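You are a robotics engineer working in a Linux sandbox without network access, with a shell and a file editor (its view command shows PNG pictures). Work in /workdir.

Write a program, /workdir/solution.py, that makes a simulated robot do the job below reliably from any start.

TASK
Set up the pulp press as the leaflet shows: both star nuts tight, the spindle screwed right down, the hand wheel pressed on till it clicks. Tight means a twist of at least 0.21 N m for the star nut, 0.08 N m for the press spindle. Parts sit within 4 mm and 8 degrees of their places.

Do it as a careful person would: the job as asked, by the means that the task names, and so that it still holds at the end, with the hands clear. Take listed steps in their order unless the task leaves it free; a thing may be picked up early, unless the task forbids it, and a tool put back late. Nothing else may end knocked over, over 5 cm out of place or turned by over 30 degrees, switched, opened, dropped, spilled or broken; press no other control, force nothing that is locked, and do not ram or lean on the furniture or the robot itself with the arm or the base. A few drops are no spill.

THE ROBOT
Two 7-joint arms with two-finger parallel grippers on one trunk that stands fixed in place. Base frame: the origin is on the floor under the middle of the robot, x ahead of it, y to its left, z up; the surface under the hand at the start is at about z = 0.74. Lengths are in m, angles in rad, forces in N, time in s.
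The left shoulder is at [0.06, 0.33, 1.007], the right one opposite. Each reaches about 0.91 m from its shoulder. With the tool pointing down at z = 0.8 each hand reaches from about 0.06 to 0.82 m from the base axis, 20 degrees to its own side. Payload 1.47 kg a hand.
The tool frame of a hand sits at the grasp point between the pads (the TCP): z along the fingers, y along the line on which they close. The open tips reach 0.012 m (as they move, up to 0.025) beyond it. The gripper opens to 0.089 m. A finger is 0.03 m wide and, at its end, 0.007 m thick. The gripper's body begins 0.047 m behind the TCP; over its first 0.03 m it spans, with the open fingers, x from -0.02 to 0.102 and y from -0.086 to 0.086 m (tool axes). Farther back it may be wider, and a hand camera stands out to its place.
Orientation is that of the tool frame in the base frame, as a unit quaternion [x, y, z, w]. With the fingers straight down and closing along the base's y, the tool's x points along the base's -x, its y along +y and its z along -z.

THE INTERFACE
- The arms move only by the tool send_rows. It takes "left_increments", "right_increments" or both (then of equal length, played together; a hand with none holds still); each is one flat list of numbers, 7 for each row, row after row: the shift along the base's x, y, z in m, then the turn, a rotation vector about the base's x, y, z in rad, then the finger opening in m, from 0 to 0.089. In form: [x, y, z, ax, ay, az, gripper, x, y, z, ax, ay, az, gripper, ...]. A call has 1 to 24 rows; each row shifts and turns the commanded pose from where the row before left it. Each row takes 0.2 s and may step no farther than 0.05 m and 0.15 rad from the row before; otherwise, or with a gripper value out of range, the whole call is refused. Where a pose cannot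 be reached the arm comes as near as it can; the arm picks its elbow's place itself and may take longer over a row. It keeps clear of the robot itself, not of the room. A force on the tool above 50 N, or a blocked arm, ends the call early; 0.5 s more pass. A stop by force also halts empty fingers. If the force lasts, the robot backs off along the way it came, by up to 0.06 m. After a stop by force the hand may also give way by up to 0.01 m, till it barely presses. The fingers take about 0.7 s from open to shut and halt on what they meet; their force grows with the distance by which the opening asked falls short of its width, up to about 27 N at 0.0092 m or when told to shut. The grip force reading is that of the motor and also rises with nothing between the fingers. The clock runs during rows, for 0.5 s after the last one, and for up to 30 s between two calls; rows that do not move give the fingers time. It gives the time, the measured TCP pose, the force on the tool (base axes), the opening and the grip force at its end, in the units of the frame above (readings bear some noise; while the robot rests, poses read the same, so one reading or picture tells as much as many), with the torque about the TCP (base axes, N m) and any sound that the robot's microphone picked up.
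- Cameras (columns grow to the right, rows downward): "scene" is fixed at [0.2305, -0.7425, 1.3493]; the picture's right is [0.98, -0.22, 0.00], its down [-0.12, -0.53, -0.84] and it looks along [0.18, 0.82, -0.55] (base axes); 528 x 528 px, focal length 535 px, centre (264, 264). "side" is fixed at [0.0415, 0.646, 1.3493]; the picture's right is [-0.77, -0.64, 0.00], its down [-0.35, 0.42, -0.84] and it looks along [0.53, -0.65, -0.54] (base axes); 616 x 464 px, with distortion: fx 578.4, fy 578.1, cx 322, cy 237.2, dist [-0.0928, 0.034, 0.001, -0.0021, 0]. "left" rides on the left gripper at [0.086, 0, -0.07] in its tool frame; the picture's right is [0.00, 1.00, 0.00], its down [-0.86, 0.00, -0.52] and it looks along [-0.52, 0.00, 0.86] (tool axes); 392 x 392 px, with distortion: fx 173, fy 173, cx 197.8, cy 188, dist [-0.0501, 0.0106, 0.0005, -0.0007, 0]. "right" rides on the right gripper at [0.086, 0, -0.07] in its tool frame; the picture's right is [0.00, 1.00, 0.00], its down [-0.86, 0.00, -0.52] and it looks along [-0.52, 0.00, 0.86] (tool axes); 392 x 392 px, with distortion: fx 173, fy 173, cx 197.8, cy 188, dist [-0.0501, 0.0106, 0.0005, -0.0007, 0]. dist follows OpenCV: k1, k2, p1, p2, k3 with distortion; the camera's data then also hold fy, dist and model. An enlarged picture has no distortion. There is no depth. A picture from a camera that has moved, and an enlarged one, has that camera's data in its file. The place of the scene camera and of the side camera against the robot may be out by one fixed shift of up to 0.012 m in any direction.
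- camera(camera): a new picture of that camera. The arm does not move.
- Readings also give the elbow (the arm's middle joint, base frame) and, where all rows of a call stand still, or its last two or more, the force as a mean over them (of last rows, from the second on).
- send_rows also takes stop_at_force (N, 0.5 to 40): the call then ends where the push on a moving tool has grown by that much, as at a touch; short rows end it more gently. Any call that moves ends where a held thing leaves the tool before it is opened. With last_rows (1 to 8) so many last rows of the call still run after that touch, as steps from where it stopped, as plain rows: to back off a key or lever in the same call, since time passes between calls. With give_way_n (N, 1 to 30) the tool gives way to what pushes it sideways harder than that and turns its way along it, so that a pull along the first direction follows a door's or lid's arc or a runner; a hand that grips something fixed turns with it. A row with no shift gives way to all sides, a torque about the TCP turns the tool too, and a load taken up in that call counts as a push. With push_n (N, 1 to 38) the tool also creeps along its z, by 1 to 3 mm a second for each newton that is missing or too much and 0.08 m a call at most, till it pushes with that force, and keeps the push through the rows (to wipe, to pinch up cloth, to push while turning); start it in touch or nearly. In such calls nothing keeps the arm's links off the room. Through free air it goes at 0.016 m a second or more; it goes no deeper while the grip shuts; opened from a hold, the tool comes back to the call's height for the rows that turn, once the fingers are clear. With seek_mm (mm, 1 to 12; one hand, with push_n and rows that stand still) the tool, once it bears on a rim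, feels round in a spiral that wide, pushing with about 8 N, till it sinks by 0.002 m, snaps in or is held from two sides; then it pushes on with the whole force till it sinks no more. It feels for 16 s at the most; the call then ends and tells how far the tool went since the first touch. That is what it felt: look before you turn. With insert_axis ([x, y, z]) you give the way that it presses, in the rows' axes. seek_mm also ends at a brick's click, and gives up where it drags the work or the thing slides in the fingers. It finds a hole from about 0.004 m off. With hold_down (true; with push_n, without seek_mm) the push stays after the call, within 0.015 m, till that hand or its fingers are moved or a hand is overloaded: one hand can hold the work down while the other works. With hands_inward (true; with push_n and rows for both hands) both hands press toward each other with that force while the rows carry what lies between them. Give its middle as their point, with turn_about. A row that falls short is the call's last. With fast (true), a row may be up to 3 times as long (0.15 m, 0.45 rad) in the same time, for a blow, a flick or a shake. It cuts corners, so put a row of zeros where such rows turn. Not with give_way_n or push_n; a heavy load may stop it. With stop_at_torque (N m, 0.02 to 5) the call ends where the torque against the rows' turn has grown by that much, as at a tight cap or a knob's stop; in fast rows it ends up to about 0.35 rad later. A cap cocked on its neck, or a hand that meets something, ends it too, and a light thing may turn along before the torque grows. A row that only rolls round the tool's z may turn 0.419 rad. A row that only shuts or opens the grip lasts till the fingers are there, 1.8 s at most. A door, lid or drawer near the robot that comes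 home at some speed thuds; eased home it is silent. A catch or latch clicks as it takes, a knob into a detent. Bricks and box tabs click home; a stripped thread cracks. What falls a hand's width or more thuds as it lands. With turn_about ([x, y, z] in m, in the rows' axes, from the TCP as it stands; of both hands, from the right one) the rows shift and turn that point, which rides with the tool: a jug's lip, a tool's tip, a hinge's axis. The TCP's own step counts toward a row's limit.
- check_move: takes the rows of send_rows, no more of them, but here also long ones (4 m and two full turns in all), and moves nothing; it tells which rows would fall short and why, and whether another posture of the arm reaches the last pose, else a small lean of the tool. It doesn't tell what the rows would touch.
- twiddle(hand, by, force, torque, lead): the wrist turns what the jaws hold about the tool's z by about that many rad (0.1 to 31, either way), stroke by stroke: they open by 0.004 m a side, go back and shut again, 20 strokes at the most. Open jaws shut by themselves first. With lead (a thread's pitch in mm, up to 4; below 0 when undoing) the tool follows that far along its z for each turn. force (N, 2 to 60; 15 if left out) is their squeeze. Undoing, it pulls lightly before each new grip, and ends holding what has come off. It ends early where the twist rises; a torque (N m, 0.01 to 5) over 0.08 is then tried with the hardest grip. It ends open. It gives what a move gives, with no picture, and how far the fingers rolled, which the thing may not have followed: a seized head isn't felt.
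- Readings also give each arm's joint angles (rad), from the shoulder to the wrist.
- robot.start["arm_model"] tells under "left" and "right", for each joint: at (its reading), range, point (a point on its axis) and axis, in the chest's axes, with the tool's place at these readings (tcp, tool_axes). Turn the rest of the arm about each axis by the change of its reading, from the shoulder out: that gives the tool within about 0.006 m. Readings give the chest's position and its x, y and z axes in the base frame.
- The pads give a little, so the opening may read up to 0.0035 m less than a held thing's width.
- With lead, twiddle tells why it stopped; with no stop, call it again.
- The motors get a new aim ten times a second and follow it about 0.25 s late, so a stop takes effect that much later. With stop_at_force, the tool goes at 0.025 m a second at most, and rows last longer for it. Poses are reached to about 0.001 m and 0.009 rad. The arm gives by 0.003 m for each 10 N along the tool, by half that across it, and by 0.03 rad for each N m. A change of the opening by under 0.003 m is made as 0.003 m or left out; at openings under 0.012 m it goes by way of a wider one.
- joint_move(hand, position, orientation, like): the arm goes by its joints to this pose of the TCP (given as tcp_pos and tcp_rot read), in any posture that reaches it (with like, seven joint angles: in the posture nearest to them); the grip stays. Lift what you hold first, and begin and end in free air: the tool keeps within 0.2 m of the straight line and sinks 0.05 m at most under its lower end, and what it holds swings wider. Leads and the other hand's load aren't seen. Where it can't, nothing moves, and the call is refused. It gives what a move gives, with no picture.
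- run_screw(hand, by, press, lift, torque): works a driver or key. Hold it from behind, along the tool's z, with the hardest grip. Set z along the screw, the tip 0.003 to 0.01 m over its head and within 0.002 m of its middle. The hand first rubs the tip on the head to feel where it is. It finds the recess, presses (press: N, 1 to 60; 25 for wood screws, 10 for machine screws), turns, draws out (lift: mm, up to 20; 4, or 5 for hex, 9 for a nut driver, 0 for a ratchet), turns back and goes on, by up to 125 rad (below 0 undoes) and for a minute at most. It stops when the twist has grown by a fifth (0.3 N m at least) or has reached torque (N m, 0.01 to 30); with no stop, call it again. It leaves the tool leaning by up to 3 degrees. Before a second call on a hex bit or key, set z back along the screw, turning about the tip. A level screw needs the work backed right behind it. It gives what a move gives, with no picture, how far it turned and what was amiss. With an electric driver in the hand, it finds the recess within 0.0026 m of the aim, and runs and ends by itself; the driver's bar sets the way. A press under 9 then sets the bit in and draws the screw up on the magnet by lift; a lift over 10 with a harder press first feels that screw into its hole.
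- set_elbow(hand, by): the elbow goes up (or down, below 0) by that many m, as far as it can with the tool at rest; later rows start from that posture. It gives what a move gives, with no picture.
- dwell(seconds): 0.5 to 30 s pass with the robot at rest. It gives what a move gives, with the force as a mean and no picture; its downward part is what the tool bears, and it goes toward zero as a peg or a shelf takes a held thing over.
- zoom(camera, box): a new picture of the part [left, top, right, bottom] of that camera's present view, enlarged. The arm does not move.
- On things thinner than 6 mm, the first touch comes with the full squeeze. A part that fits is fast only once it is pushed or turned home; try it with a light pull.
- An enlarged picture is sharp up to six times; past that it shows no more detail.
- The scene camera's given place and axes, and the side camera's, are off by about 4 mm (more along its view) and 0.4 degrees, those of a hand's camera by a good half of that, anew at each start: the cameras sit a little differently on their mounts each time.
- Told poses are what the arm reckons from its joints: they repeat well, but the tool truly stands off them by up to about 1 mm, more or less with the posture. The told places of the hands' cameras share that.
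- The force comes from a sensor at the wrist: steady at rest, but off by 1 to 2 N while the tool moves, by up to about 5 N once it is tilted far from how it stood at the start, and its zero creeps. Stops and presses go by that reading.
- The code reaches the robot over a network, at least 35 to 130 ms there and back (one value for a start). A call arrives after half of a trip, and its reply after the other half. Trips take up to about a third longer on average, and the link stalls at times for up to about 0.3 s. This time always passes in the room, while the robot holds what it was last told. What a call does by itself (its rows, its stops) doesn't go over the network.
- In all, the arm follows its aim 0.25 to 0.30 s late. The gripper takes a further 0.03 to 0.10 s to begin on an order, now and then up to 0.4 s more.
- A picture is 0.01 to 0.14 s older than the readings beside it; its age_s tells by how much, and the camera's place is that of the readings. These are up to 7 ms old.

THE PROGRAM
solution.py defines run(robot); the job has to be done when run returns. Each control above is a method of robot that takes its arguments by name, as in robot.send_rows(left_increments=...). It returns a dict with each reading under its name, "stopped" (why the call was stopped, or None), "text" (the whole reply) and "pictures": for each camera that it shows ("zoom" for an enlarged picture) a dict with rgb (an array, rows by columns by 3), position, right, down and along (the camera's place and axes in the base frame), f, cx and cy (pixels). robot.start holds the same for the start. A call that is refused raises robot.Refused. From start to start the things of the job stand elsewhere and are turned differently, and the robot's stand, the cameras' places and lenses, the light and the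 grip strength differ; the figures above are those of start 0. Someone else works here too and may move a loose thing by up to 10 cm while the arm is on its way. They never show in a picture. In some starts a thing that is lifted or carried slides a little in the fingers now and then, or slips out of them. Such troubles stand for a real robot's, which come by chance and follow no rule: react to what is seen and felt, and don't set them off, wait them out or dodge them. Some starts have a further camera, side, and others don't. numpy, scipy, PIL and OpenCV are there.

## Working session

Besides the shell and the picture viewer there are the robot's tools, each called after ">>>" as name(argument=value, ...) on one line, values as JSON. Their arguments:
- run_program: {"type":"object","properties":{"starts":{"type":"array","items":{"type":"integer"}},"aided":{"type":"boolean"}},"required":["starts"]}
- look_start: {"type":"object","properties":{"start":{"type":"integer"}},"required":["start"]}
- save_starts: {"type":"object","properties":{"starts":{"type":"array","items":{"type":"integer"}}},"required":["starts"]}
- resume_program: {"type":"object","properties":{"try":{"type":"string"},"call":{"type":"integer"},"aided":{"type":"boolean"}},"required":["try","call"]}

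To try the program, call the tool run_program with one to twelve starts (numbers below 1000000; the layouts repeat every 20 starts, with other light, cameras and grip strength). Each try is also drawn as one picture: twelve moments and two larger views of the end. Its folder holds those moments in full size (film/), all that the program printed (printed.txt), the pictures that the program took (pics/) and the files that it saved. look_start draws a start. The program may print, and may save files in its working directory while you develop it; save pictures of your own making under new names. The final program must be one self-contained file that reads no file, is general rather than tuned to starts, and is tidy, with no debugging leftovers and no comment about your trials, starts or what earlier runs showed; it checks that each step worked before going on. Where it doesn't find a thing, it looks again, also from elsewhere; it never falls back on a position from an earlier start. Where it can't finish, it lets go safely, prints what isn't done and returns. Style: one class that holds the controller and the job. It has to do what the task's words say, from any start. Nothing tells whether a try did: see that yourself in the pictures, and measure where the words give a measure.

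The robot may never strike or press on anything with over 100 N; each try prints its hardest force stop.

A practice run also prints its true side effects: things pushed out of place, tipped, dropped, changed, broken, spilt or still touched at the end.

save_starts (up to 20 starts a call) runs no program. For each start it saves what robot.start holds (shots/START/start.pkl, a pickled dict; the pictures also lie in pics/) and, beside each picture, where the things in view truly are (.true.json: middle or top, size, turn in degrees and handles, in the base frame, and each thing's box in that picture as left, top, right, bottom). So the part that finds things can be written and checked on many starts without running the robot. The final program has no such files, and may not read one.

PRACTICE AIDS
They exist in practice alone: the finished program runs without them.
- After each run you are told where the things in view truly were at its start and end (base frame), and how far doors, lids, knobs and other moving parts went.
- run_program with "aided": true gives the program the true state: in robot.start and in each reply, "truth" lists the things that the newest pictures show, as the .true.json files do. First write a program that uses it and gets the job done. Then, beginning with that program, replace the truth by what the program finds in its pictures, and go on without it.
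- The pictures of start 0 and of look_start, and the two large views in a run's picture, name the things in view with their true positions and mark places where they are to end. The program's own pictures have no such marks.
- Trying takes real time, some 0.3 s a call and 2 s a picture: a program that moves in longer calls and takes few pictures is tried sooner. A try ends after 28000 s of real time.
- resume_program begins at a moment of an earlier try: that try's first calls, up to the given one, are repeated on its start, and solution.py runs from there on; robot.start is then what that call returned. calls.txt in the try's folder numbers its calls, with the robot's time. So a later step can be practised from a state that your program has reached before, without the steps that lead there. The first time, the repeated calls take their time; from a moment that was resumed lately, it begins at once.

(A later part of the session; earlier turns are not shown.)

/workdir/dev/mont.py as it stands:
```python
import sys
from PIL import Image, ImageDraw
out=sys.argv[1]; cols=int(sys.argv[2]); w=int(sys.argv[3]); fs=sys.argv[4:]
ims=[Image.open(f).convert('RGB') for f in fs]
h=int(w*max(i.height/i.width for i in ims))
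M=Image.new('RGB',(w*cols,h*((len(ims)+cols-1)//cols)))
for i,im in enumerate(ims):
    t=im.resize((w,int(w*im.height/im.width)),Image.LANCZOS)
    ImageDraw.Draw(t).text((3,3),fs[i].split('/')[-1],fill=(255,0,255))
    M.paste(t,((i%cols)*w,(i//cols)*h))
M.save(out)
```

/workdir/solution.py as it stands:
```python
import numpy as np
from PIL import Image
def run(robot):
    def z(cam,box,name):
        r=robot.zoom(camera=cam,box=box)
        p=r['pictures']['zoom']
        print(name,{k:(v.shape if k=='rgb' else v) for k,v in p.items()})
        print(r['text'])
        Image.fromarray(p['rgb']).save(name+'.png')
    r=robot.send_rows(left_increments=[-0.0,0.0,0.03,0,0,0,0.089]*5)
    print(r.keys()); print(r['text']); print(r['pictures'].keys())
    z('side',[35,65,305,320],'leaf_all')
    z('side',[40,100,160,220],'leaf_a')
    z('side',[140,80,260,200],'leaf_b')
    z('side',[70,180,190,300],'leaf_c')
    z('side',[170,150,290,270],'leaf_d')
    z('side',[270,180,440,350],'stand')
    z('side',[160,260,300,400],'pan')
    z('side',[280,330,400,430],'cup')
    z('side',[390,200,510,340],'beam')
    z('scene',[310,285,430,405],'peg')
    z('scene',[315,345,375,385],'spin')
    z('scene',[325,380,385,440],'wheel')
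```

View /workdir/dev/a.png

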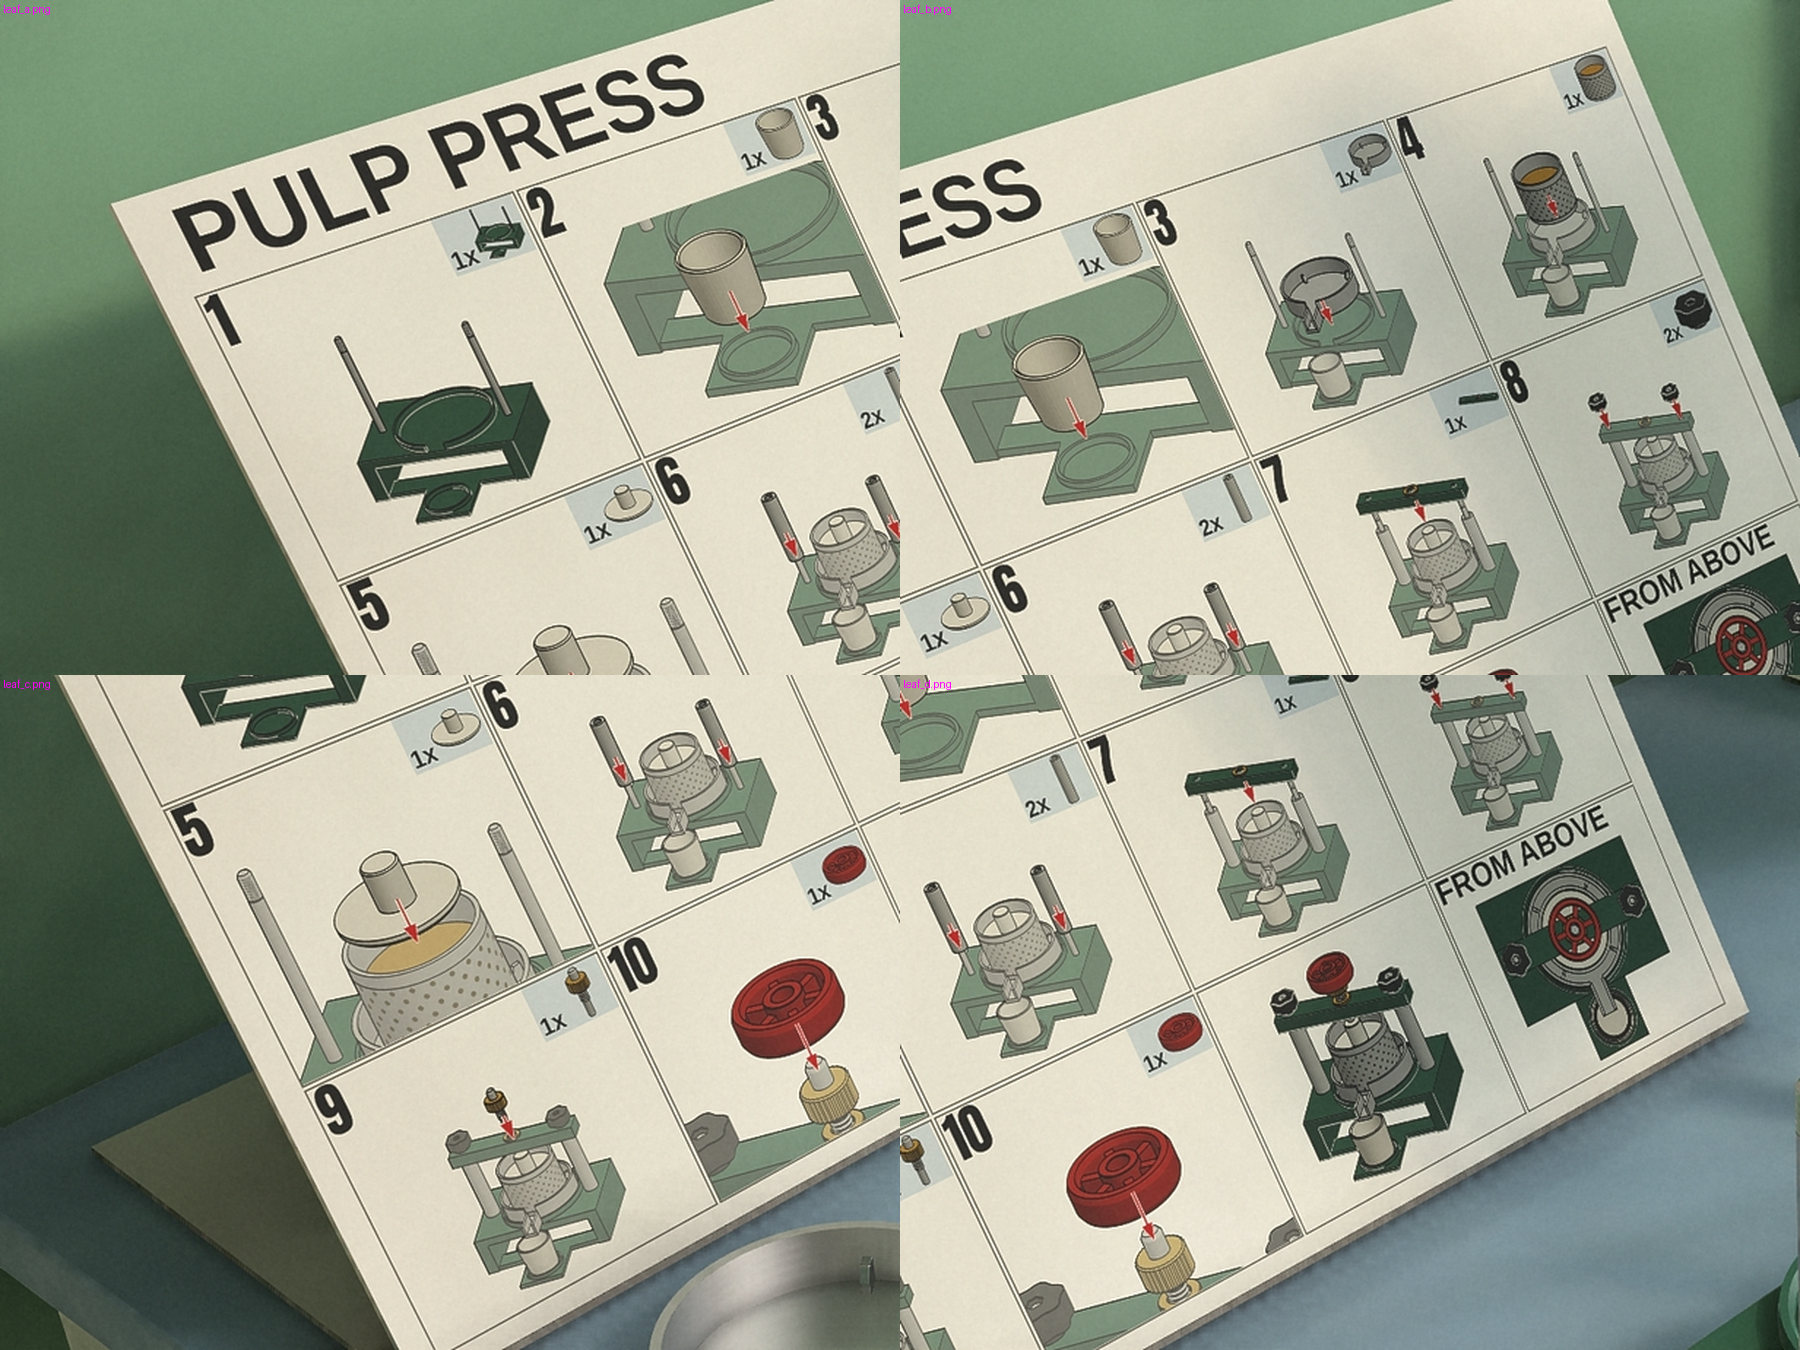

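View /workdir/dev/b.png

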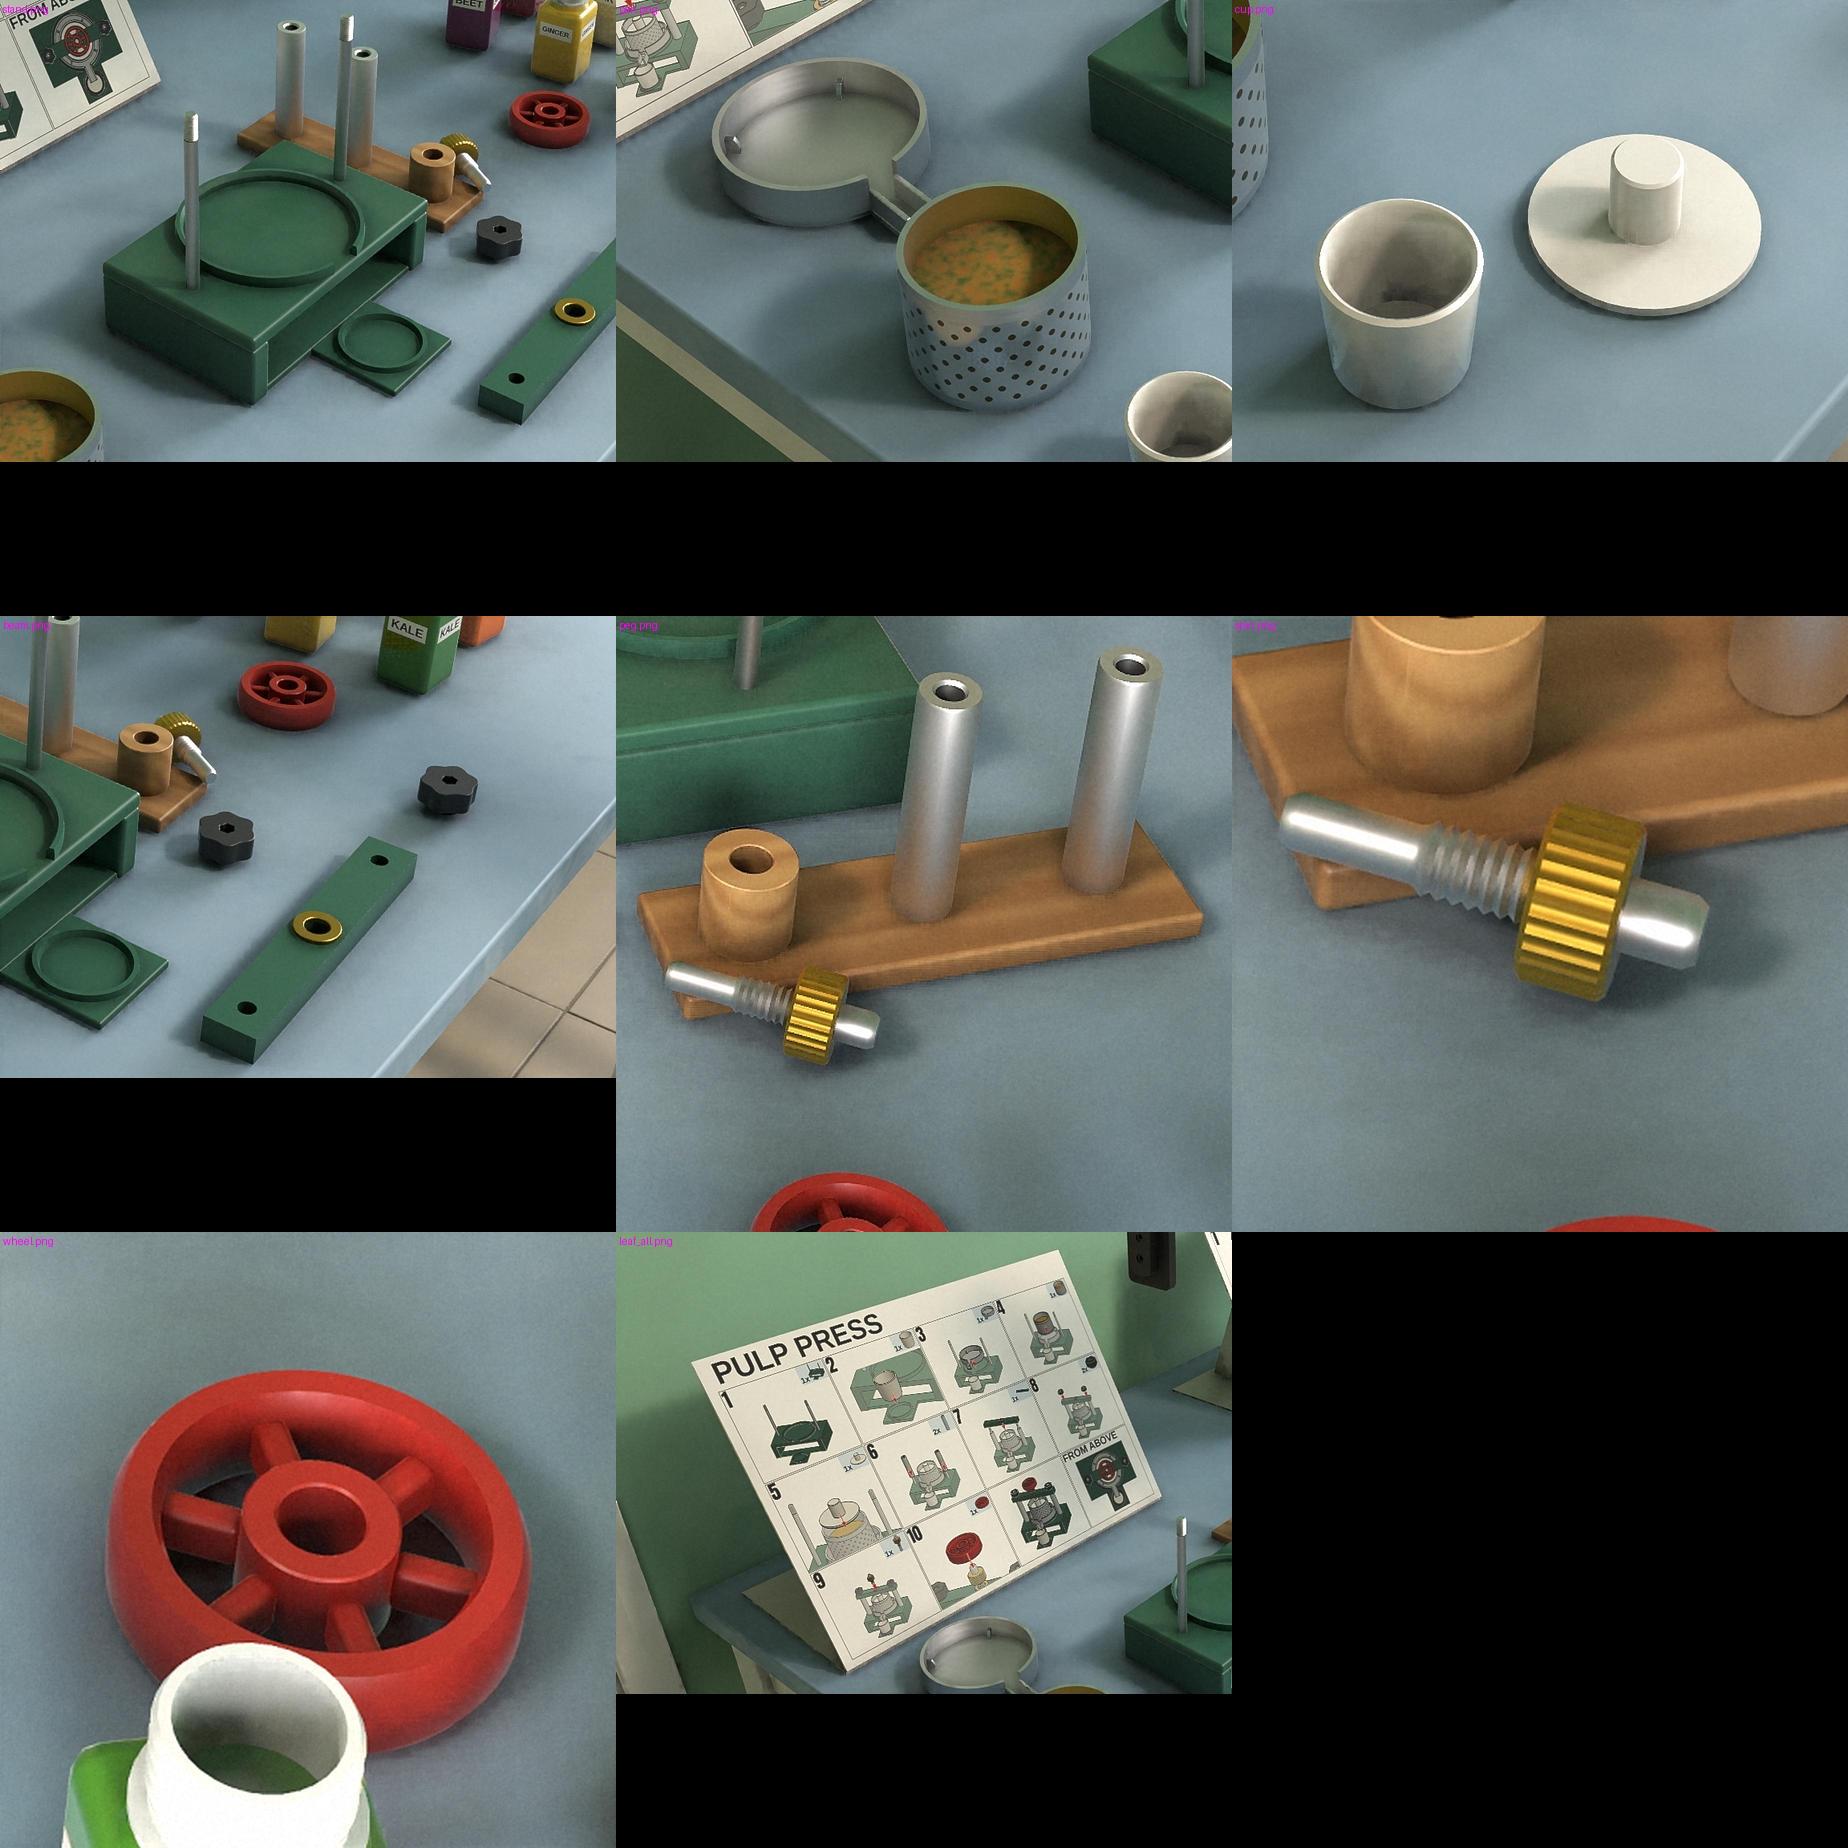

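```bash
cd /workdir
cat > dev/base.py <<'E'
import numpy as np, cv2, pickle
from scipy.spatial.transform import Rotation as Rot
CAM_P=np.array([0.086,0,-0.07])
def down(yaw): return Rot.from_euler('z',yaw).as_matrix()@np.diag([-1.,1,-1])
def project(p,X):
    d=np.atleast_2d(X)-p['position']
    z=d@p['along']; x=d@p['right']/z; y=d@p['down']/z
    if 'dist' in p:
        k1,k2,p1,p2,k3=p['dist']; r2=x*x+y*y; g=1+r2*(k1+r2*(k2+r2*k3))
        x,y=x*g+2*p1*x*y+p2*(r2+2*x*x),y*g+p1*(r2+2*y*y)+2*p2*x*y
    return np.stack([p['cx']+p['f']*x,p['cy']+p.get('fy',p['f'])*y],-1)
class Base:
    def __init__(s,robot):
        s.robot=robot; s.r=robot.start; s.open={h:s.r[h+'_gripper_width'] for h in('left','right')}
        s.open={h:min(0.089,v+0.0003) for h,v in s.open.items()}
        s.pics={}; s.view={}
    def pos(s,h): return np.array(s.r[h+'_tcp_pos'])
    def rot(s,h): return Rot.from_quat(s.r[h+'_tcp_rot']).as_matrix()
    def call(s,name,**k):
        r=getattr(s.robot,name)(**k)
        if 'left_tcp_pos' in r: s.r=r
        return r
    def rows(s,h,rows,**k):
        for i in range(0,len(rows),24):
            r=s.call('send_rows',**{h+'_increments':[float(v) for row in rows[i:i+24] for v in row]},**k)
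            if r['stopped']: print('STOP',r['stopped']); break
        return r
    def move(s,h,p=None,R=None,turn=None,op=None,step=0.04,**k):
        if op is not None: s.open[h]=op
        d=np.zeros(3) if p is None else np.array(p)-s.pos(h)
        w=np.zeros(3) if R is None else Rot.from_matrix(R@s.rot(h).T).as_rotvec()
        if turn is not None: w=np.array([0,0,turn])
        n=max(1,int(np.ceil(max(np.linalg.norm(d)/step,np.linalg.norm(w)/0.14))))
        return s.rows(h,[[*(d/n),*(w/n),s.open[h]]]*n,**k)
    def yaw(s,h):
        R=s.rot(h); y=np.arctan2(-R[1,0],-R[0,0])
        return (y+0.3)%(2*np.pi)-0.3 if h=='left' else (y-0.3)%(2*np.pi)+0.3-2*np.pi
    def goto(s,h,p,yaw,**k):
        return s.move(h,p,turn=yaw-s.yaw(h),**k)
    def cam(s,c,name=None):
        p=s.robot.camera(camera=c)['pictures'][c]; s.view[c]=p
        if name: s.keep(name,p,c)
        return p
    def keep(s,name,p,c):
        p=dict(p); p['cam']=c
        if c in('left','right'): p['tcp']=s.pos(c); p['R']=s.rot(c); p['q']=s.r[c+'_joint angles']; p['w']=s.r[c+'_gripper_width']
        s.pics[name]=p
    def now(s,c):
        p=dict(s.robot.start['pictures'][c])
        if c in('left','right'):
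            r0=s.robot.start; R0=Rot.from_quat(r0[c+'_tcp_rot']).as_matrix(); T=s.rot(c)@R0.T
            p['position']=s.pos(c)+T@(p['position']-np.array(r0[c+'_tcp_pos']))
            for k in('right','down','along'): p[k]=T@p[k]
        return p
    def zoom(s,c,X,rad,name):
        p=s.now(c); uv=project(p,np.array(X)+rad*np.vstack([p['right'],-p['right'],p['down'],-p['down']]))
        m=(uv.min(0)+uv.max(0))/2; hw=max((uv.max(0)-uv.min(0)).max()/2,33)
        H,W=p['rgb'].shape[:2]; m=np.clip(m,hw,[W-hw,H-hw])
        z=s.robot.zoom(camera=c,box=[float(v) for v in(*(m-hw),*(m+hw))])['pictures']['zoom']
        s.keep(name,z,c); return z
    def save(s,f='pics.pkl'): pickle.dump(s.pics,open(f,'wb'))
    def show(s,h,tag=''):
        r=s.r; print(tag,'t',r['time_s'],h,r[h+'_tcp_pos'],r[h+'_tcp_rot'],'F',r[h+'_force'],'T',r[h+'_wrist_torque'],'w',r[h+'_gripper_width'],'g',r[h+'_finger_force'],r['stopped'] or '')
E
cat dev/base.py > solution.py; cat >> solution.py <<'E'
def run(robot):
    b=Base(robot)
    def view(h,X,yaw,ztcp,back):
        R=down(yaw); p=np.array([X[0],X[1],ztcp])+R[:,0]*(back-0.086)
        b.goto(h,p,yaw); b.show(h,'want %s'%np.round(p,4)); print(b.r[h+'_joint angles'],b.r[h+'_elbow'])
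    b.move('right',[0.35,-0.40,1.05])
    S=[0.5,0.02,0.80]
    for k,yaw in enumerate(np.radians([0,90,180,270])):
        view('left',S,yaw,0.98,0.06); b.cam('left',f'L{k}')
        b.zoom('left',S,0.13,f'stand{k}')
        b.zoom('left',[0.511,0.09,0.9],0.02,f'rodA{k}')
        b.zoom('left',[0.511,-0.05,0.9],0.02,f'rodB{k}')
        b.zoom('left',[0.511,0.02,0.79],0.07,f'ring{k}')
        b.zoom('left',[0.425,0.02,0.745],0.04,f'tab{k}')
        b.zoom('side',b.pos('left')+[0,0,0.07],0.13,f'grip{k}')
    b.move('left',[0.45,0.25,1.0])
    for k,yaw in enumerate(np.radians([90,0])):
        view('left',[0.63,0.209],yaw,0.92,0.04+0.05*k); b.zoom('left',[0.645,0.209,0.755],0.075,f'pan{k}')
        b.zoom('left',[0.501,0.242,0.78],0.055,f'basket{k}')
        view('left',[0.375,0.21],yaw,0.9,0.04+0.05*k); b.zoom('left',[0.387,0.249,0.765],0.035,f'cup{k}')
        b.zoom('left',[0.361,0.164,0.755],0.045,f'plate{k}')
    b.move('left',[0.35,0.4,1.05])
    for k,yaw in enumerate(np.radians([0,-90,-180])):
        view('right',[0.42,-0.15],yaw,0.95,0.04); b.cam('right',f'R{k}')
        b.zoom('right',[0.347,-0.065,0.75],0.095,f'beam{k}')
        b.zoom('right',[0.347,-0.065,0.755],0.02,f'bush{k}')
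        b.zoom('right',[0.425,-0.11,0.75],0.02,f'nut{k}')
        b.zoom('right',[0.486,-0.166,0.755],0.04,f'spindle{k}')
        b.zoom('right',[0.475,-0.265,0.75],0.035,f'wheel{k}')
        b.zoom('right',[0.55,-0.128,0.78],0.1,f'peg{k}')
        b.zoom('right',[0.55,-0.128,0.836],0.02,f'col{k}')
    print(robot.check_move(right_increments=[0.5,0,0,0,0,0,0.089])['text'])
    r=robot.check_move(right_increments=[0.1,0,0,0,0,-4,0.089]); print(r)
    r=robot.check_move(right_increments=[0.1,0,0,0,0,1,0.089]); print(r)
    b.save()
E
```

```text
(no output)
```

>>> run_program(starts=[0], aided=true)

```text
start 0: the program ran to its end; ended at 48 s after 77 calls; force stops 0; side effects: none; picture: runs/003_start0/film.png
truly, at the start (base frame, m): press stand middle [0.484, 0.02, 0.824], turned -90.0 degrees; catch cup middle [0.387, 0.249, 0.76], turned -96.0 degrees; spouted pan middle [0.645, 0.209, 0.752], turned -96.0 degrees; pulp basket middle [0.501, 0.242, 0.77], turned -85.0 degrees; pressing plate middle [0.361, 0.164, 0.755], turned -86.0 degrees; press column middle [0.61, -0.128, 0.793], turned -90.0 degrees; press column middle [0.55, -0.128, 0.793], turned -90.0 degrees; press beam middle [0.347, -0.065, 0.749], turned 92.0 degrees; star nut middle [0.425, -0.11, 0.749], turned 92.0 degrees; star nut middle [0.353, -0.228, 0.749], turned -113.0 degrees; press spindle middle [0.486, -0.166, 0.755], turned -119.0 degrees; hand wheel middle [0.475, -0.265, 0.748], turned 28.0 degrees; kale shot bottle middle [0.43, -0.345, 0.78], turned -95.0 degrees; peg board middle [0.55, -0.128, 0.76], turned -90.0 degrees; ginger shot bottle middle [0.51, -0.345, 0.78], turned -85.0 degrees; beet shot bottle middle [0.59, -0.345, 0.78], turned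 -75.0 degrees
truly, at the end (base frame, m): press stand middle [0.484, 0.02, 0.824], turned -90.0 degrees; catch cup middle [0.387, 0.249, 0.76], turned -96.0 degrees; spouted pan middle [0.645, 0.209, 0.752], turned -96.0 degrees; pulp basket middle [0.501, 0.242, 0.77], turned -85.0 degrees; pressing plate middle [0.361, 0.164, 0.755], turned -86.0 degrees; press column middle [0.61, -0.128, 0.793], turned -90.0 degrees; press column middle [0.55, -0.128, 0.793], turned -90.0 degrees; press beam middle [0.347, -0.065, 0.749], turned 92.0 degrees; star nut middle [0.425, -0.11, 0.749], turned 92.0 degrees; star nut middle [0.353, -0.228, 0.749], turned -113.0 degrees; press spindle middle [0.486, -0.166, 0.755], turned -119.0 degrees; hand wheel middle [0.475, -0.265, 0.748], turned 28.0 degrees; peg board middle [0.55, -0.128, 0.76], turned -90.0 degrees; kale shot bottle middle [0.43, -0.345, 0.78], turned -95.0 degrees; ginger shot bottle middle [0.51, -0.345, 0.78], turned -85.0 degrees; carrot shot bottle middle [0.43, -0.42, 0.78], turned -100.0 degrees
 0.78], 'size': [0.036, 0.036, 0.08], 'yaw': -100.0, 'tilt': 0, 'foot_top_z': [0.74, 0.82]}], 'pictures': {}}
{'stopped': None, 'text': 'every row is in reach', 'every row is in reach': '', 'truth': [{'name': 'press stand', 'centre': [0.484, 0.02, 0.824], 'size': [0.18, 0.174, 0.168], 'yaw': -90.0, 'tilt': 0, 'foot_top_z': [0.74, 0.908]}, {'name': 'catch cup', 'centre': [0.387, 0.249, 0.76], 'size': [0.048, 0.047, 0.04], 'yaw': -96.0, 'tilt': 0, 'foot_top_z': [0.74, 0.78]}, {'name': 'spouted pan', 'centre': [0.645, 0.209, 0.752], 'size': [0.104, 0.134, 0.024], 'yaw': -96.0, 'tilt': 0, 'foot_top_z': [0.74, 0.764]}, {'name': 'pulp basket', 'centre': [0.501, 0.242, 0.77], 'size': [0.079, 0.079, 0.06], 'yaw': -85.0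, 'tilt': 0, 'foot_top_z': [0.74, 0.8]}, {'name': 'pressing plate', 'centre': [0.361, 0.164, 0.755], 'size': [0.072, 0.072, 0.03], 'yaw': -86.0, 'tilt': 0, 'foot_top_z': [0.74, 0.77]}, {'name': 'press column', 'centre': [0.61, -0.128, 0.793], 'size': [0.018, 0.018, 0.086], 'yaw': -90.0, 'tilt': 0, 'foot_top_z': [0.75, 0.836]}, {'name': 'press column', 'centre': [0.55, -0.128, 0.793], 'size': [0.018, 0.018, 0.086], 'yaw': -90.0, 'tilt': 0, 'foot_top_z': [0.75, 0.836]}, {'name': 'press beam', 'centre': [0.347, -0.065, 0.749], 'size': [0.18, 0.028, 0.019], 'yaw': 92.0, 'tilt': 0, 'foot_top_z': [0.74, 0.759]}, {'name': 'star nut', 'centre': [0.425, -0.11, 0.749], 'size': [0.031, 0.031, 0.018], 'yaw': 92.0, 'tilt': 0, 'foot_top_z': [0.74, 0.758]}, {'name': 'star nut', 'centre': [0.353, -0.228, 0.749], 'size': [0.031, 0.031, 0.018], 'yaw': -113.0, 'tilt': 0, 'foot_top_z': [0.74, 0.758]}, {'name': 'press spindle', 'centre': [0.486, -0.166, 0.755], 'size': [0.028, 0.028, 0.066], 'yaw': -119.0, 'tilt': 93, 'foot_top_z': [0.734, 0.776]}, {'name': 'hand wheel', 'centre': [0.475, -0.265, 0.748], 'size': [0.057, 0.057, 0.016], 'yaw': 28.0, 'tilt': 0, 'foot_top_z': [0.74, 0.756]}, {'name': 'peg board', 'centre': [0.55, -0.128, 0.76], 'size': [0.052, 0.176, 0.04], 'yaw': -90.0, 'tilt': 0, 'foot_top_z': [0.74, 0.78]}, {'name': 'kale shot bottle', 'centre': [0.43, -0.345, 0.78], 'size': [0.036, 0.036, 0.08], 'yaw': -95.0, 'tilt': 0, 'foot_top_z': [0.74, 0.82]}, {'name': 'ginger shot bottle', 'centre': [0.51, -0.345, 0.78], 'size': [0.036, 0.036, 0.08], 'yaw': -85.0, 'tilt': 0, 'foot_top_z': [0.74, 0.82]}, {'name': 'carrot shot bottle', 'centre': [0.43, -0.42, 0.78], 'size': [0.036, 0.036, 0.08], 'yaw': -100.0, 'tilt': 0, 'foot_top_z': [0.74, 0.82]}], 'pictures': {}}
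```

```bash
cd /workdir; cat runs/003*/printed.txt | cut -c1-700; tail -3 runs/003*/calls.txt
```

```text
want [0.526 0.02  0.98 ] t 4.3 left [0.5262, 0.0207, 0.9808] [-0.001, 1.0, 0.0, 0.0] F [0.2, 0.1, 0.0] T [-0.01, 0.02, 0.0] w 0.0887 g 0.0 
[0.728, 0.297, -0.164, 1.628, 0.051, 1.222, -2.588] [0.1669, 0.247, 1.272]
want [0.5   0.046 0.98 ] t 9.0 left [0.4996, 0.0449, 0.978] [-0.706, 0.708, 0.0, 0.0] F [0.3, -0.2, 0.2] T [0.02, 0.04, 0.01] w 0.0887 g 0.0 
[0.826, 0.18, -0.271, 1.796, 0.052, 1.173, -1.035] [0.14, 0.2649, 1.2859]
want [0.474 0.02  0.98 ] t 13.0 left [0.4743, 0.0199, 0.9804] [1.0, 0.003, -0.001, -0.001] F [0.3, -0.1, 0.1] T [0.02, 0.06, 0.0] w 0.0887 g 0.0 
[1.014, 0.164, -0.4, 1.815, 0.068, 1.178, 0.599] [0.128, 0.26, 1.288]
want [ 0.5   -0.006  0.98 ] t 16.9 left [0.4994, -0.0061, 0.9808] [0.708, 0.706, -0.002, -0.001] F [-0.4, -0.2, 0.1] T [0.03, -0.04, 0.02] w 0.0887 g 0.0 
[1.131, 0.314, -0.56, 1.651, 0.18, 1.227, 2.1] [0.142, 0.2211, 1.2721]
want [0.63  0.255 0.92 ] t 25.4 left [0.6289, 0.2542, 0.9195] [-0.707, 0.708, 0.001, -0.001] F [0.0, 0.1, 0.7] T [-0.02, 0.0, -0.01] w 0.0887 g 0.0 
[0.682, 0.475, -0.67, 1.658, 0.319, 1.124, -1.646] [0.213, 0.2479, 1.2491]
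want [0.375 0.256 0.9  ] t 27.7 left [0.3746, 0.2567, 0.8988] [0.708, -0.707, 0.0, -0.001] F [0.2, 0.0, 0.3] T [0.01, 0.03, 0.01] w 0.0887 g 0.2 
[0.838, -0.497, -0.595, 2.641, -0.337, 0.949, -1.066] [0.0141, 0.425, 1.2851]
want [0.626 0.209 0.92 ] t 31.2 left [0.6262, 0.2081, 0.9209] [0.001, 1.0, -0.001, -0.002] F [0.4, 0.1, -0.3] T [0.0, 0.05, 0.03] w 0.0887 g 0.1 
[0.576, 0.44, -0.442, 1.635, 0.208, 1.115, -3.067] [0.213, 0.2569, 1.252]
want [0.371 0.21  0.9  ] t 33.6 left [0.3703, 0.2108, 0.8998] [0.001, 1.0, -0.002, 0.0] F [0.1, 0.0, 0.0] T [0.0, 0.01, 0.0] w 0.0887 g 0.1 
[0.717, -0.405, -0.346, 2.62, -0.166, 0.911, -2.642] [0.0191, 0.3891, 1.2959]
want [ 0.466 -0.15   0.95 ] t 38.2 right [0.466, -0.1509, 0.9495] [0.002, 1.0, -0.001, -0.003] F [0.4, -0.3, -0.5] T [0.02, 0.04, -0.01] w 0.0887 g 0.0 
[1.733, -0.218, -1.253, 2.157, -0.236, 1.072, -2.536] [0.1171, -0.369, 1.2969]
want [ 0.42  -0.196  0.95 ] t 42.5 right [0.4206, -0.1954, 0.9505] [0.706, 0.708, 0.001, -0.001] F [-0.2, 0.0, -0.5] T [0.0, -0.04, 0.0] w 0.0887 g 0.1 
[1.208, -0.384, -0.782, 2.358, -0.302, 1.08, -0.963] [0.0678, -0.4129, 1.2931]
want [ 0.374 -0.15   0.95 ] t 46.7 right [0.3738, -0.15, 0.9502] [1.0, -0.001, 0.002, 0.003] F [-0.2, 0.0, -0.1] T [0.01, -0.04, 0.0] w 0.0887 g 0.0 
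[0.965, -0.379, -0.407, 2.436, -0.176, 1.063, 0.672] [0.0411, -0.3939, 1.2969]
right hand would fall short: row 1 (row 1: the arm is stretched; short by 0.141 m and 0.0 rad; no clear posture reaches the last pose from here)
{'stopped': None, 'text': 'right hand would fall short: row 1 (row 1: joint 7 at its end (1 is at the shoulder); short by 0.01 m and 0.401 rad; another posture of the arm reaches the last pose)', 'right hand would fall short': 'row 1 (row 1: joint 7 at its end (1 is at the shoulder); short by 0.01 m and 0.401 rad; another posture of the arm reaches the last pose)', 'truth': [{'name': 'press stand', 'centre': [0.484, 0.02, 0.824], 'size': [0.18, 0.174, 0.168], 'yaw': -90.0, 'tilt': 0, 'foot_top_z': [0.74, 0.908]}, {'name': 'catch cup', 'centre': [0.387, 0.249, 0.76], 'size': [0.048, 0.047, 0.04], 'yaw': -96.0, 'tilt': 0, 'foot_top_z': [0.74, 0.78]}, {'name': 'spouted pan', 'centre': [0.645, 0
{'stopped': None, 'text': 'every row is in reach', 'every row is in reach': '', 'truth': [{'name': 'press stand', 'centre': [0.484, 0.02, 0.824], 'size': [0.18, 0.174, 0.168], 'yaw': -90.0, 'tilt': 0, 'foot_top_z': [0.74, 0.908]}, {'name': 'catch cup', 'centre': [0.387, 0.249, 0.76], 'size': [0.048, 0.047, 0.04], 'yaw': -96.0, 'tilt': 0, 'foot_top_z': [0.74, 0.78]}, {'name': 'spouted pan', 'centre': [0.645, 0.209, 0.752], 'size': [0.104, 0.134, 0.024], 'yaw': -96.0, 'tilt': 0, 'foot_top_z': [0.74, 0.764]}, {'name': 'pulp basket', 'centre': [0.501, 0.242, 0.77], 'size': [0.079, 0.079, 0.06], 'yaw': -85.0, 'tilt': 0, 'foot_top_z': [0.74, 0.8]}, {'name': 'pressing plate', 'centre': [0.361, 0.16
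75 47.9 s check_move
76 48.0 s check_move
77 48.1 s check_move
```

```bash
cd /workdir; cat > dev/pk.py <<'E'
import sys,pickle,re
from PIL import Image, ImageDraw
import numpy as np
P=pickle.load(open(sys.argv[1],'rb')); out=sys.argv[2]; cols=int(sys.argv[3]); w=int(sys.argv[4])
names=[n for pat in sys.argv[5:] for n in P if re.fullmatch(pat,n)]
ims=[Image.fromarray(P[n]['rgb']) for n in names]
h=int(w*max(i.height/i.width for i in ims))
M=Image.new('RGB',(w*cols,h*((len(ims)+cols-1)//cols)))
for i,im in enumerate(ims):
    t=im.resize((w,int(w*im.height/im.width)),Image.LANCZOS)
    ImageDraw.Draw(t).text((3,3),names[i],fill=(255,0,255))
    M.paste(t,((i%cols)*w,(i//cols)*h))
M.save(out)
E
python3 dev/pk.py runs/003_start0/pics.pkl dev/a.png 5 320 'stand[01]' 'rodA[01]' 'rodB0' ring0 tab0 'pan.' 'basket0' 'cup0' plate0 beam0 bush0 nut0 'spindle[01]' wheel0 peg0 col0;  python3 dev/pk.py runs/003_start0/pics.pkl dev/b.png 2 616 'grip.'
```

```text
(no output)
```

View /workdir/dev/a.png

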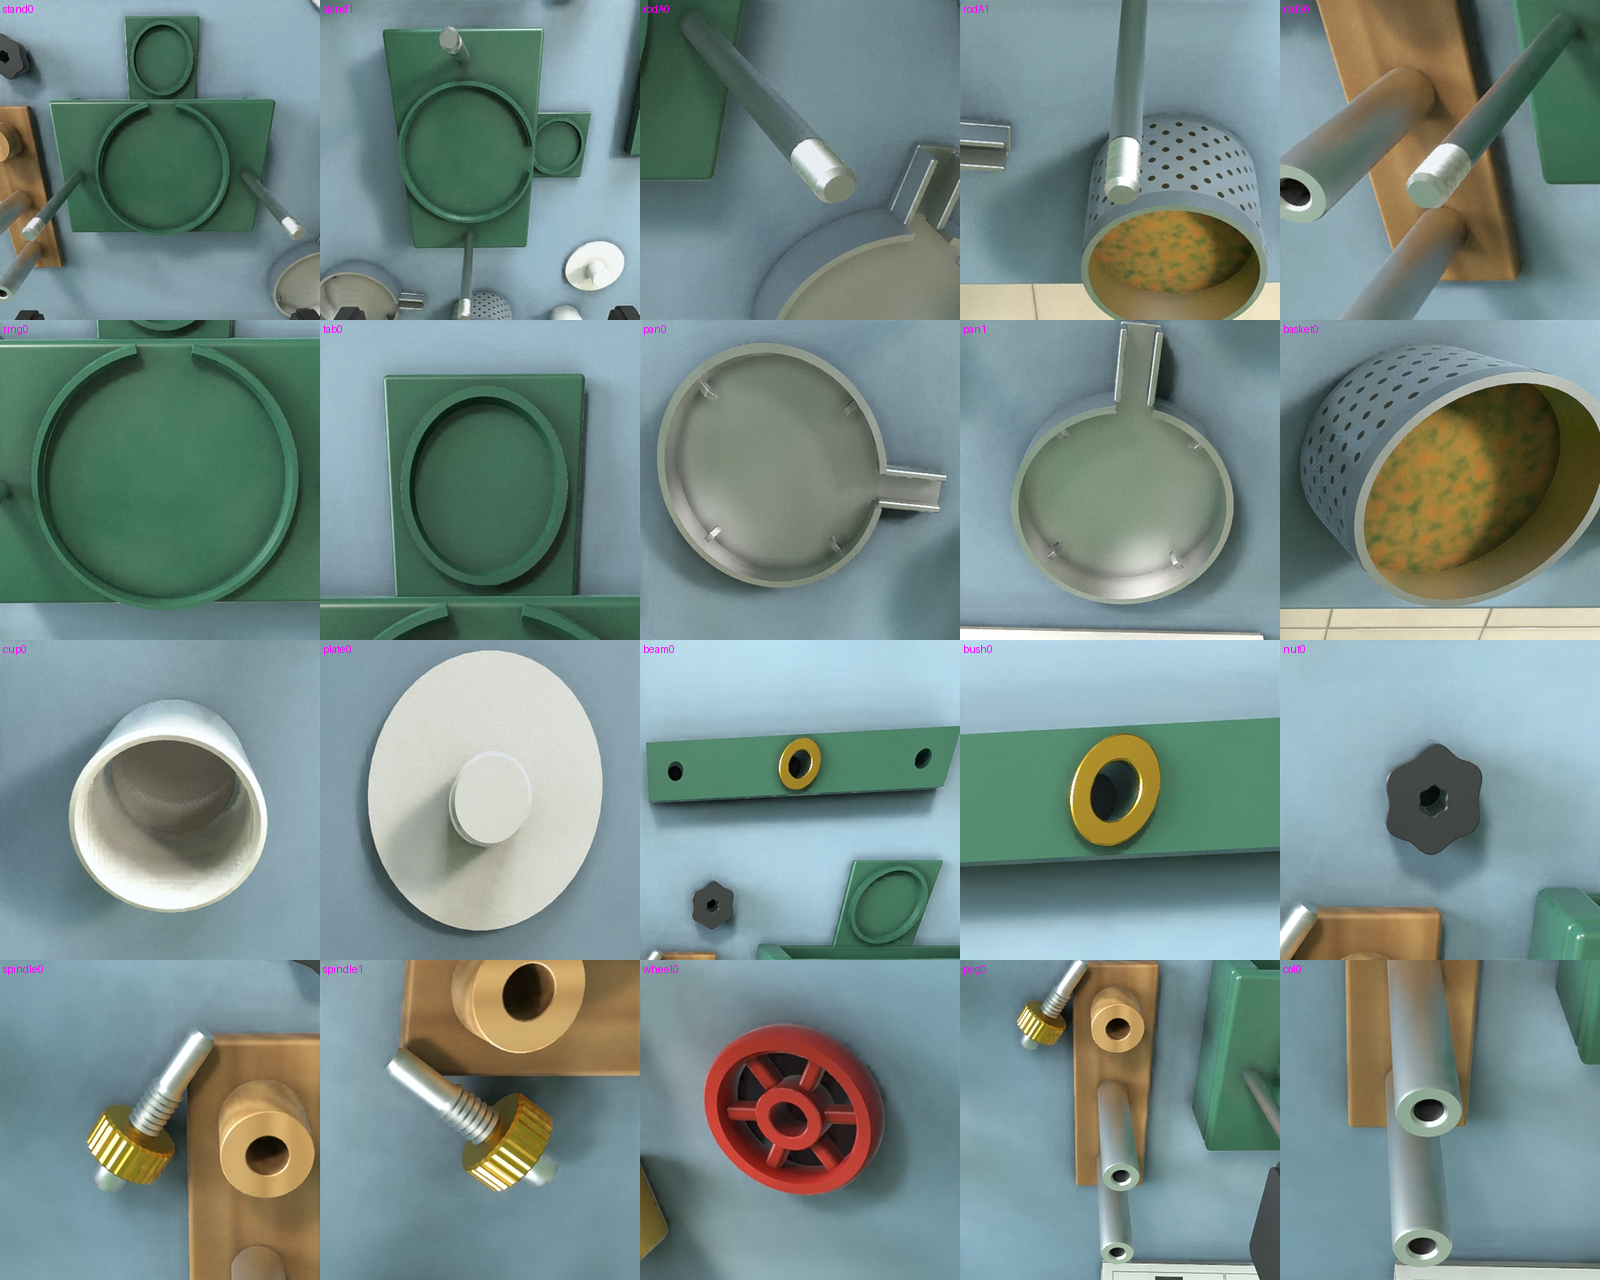

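View /workdir/dev/b.png

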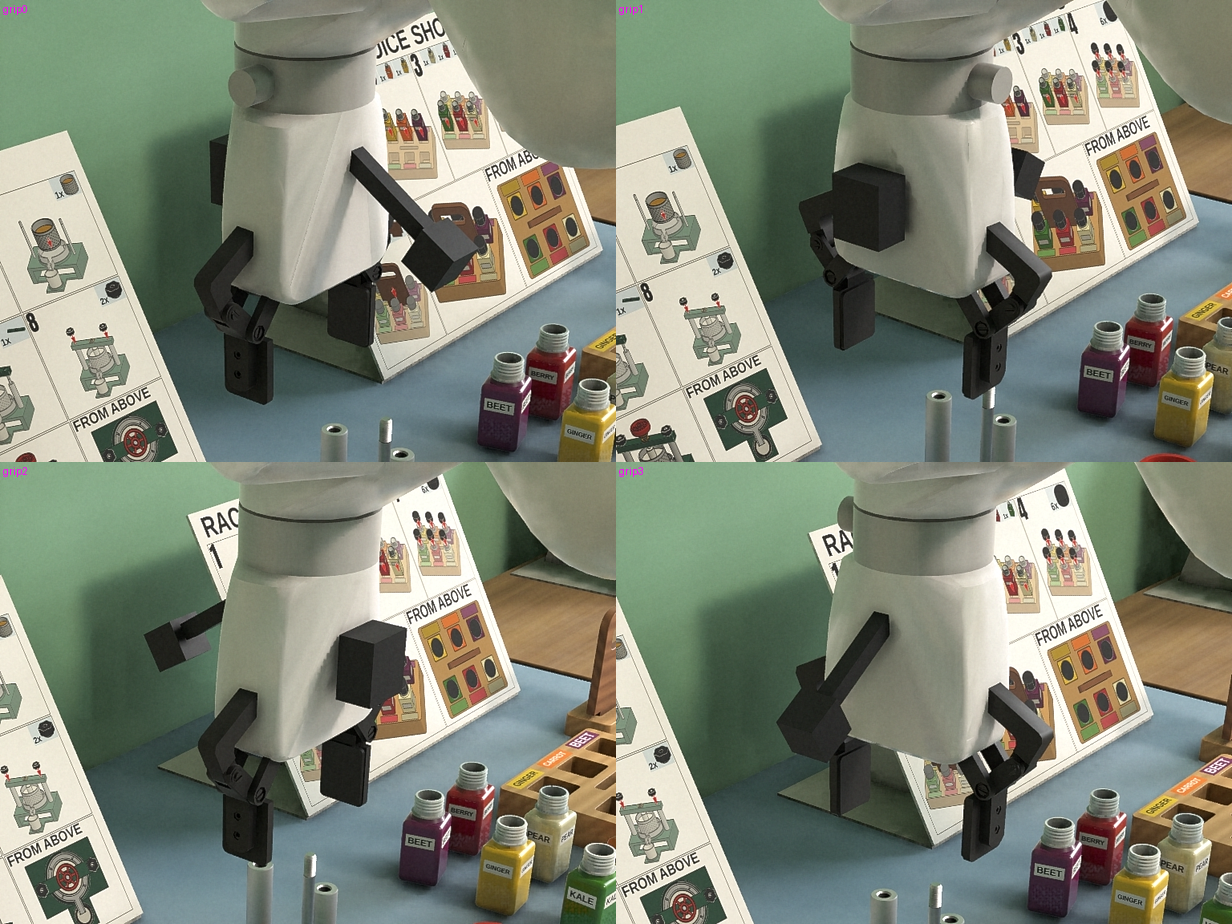

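```bash
cd /workdir; cat > dev/rect.py <<'E'
import sys; sys.path.insert(0,'/workdir/dev')
from base import *
def rect(p,c,half,n=500,yaw=0,grid=0.01,ax=None):
    g=(np.arange(n)-n/2)/(n/2)*half
    u,v=np.meshgrid(g,-g)
    ex=np.array([np.cos(yaw),np.sin(yaw),0]); ey=np.array([-np.sin(yaw),np.cos(yaw),0])
    if ax is not None: ex,ey=ax
    X=np.array(c)+u.reshape(-1,1)*ex+v.reshape(-1,1)*ey
    uv=(project(p,X)-0.5).astype(np.float32).reshape(n,n,2)
    im=cv2.remap(p['rgb'],uv[...,0],uv[...,1],cv2.INTER_CUBIC)
    if grid:
        o=im.copy()
        for k in range(-int(half/grid),int(half/grid)+1):
            q=int(round(n/2+k*grid/half*n/2)); col=(255,255,0) if k==0 else (255,0,255) if k%5==0 else (255,255,255)
            cv2.line(o,(q,0),(q,n),col,1); cv2.line(o,(0,q),(n,q),col,1)
        im=cv2.addWeighted(im,0.7,o,0.3,0)
    return im
def tile(ims,cols,out):
    h=max(i.shape[0] for i in ims); w=max(i.shape[1] for i in ims)
    M=np.zeros((h*((len(ims)+cols-1)//cols),w*cols,3),np.uint8)
    for k,i in enumerate(ims): M[k//cols*h:k//cols*h+i.shape[0],k%cols*w:k%cols*w+i.shape[1]]=i
    cv2.imwrite(out,M[...,::-1])
E
python3 - <<'E'
import sys; sys.path.insert(0,'/workdir/dev')
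from rect import *
P=pickle.load(open('runs/003_start0/pics.pkl','rb'))
y=-np.pi/2
tile([rect(P['stand0'],[0.511,0.02,0.788],0.125,600,y),rect(P['stand2'],[0.511,0.02,0.788],0.125,600,y),rect(P['stand0'],[0.511,0.02,0.744],0.125,600,y),
rect(P['pan0'],[0.66,0.207,0.764],0.09,600,np.radians(-96)),rect(P['beam0'],[0.347,-0.065,0.756],0.1,600,np.radians(92)),rect(P['spindle0'],[0.486,-0.166,0.755],0.04,600,np.radians(-29),0.005)],3,'dev/a.png')
E
```

```text
(no output)
```

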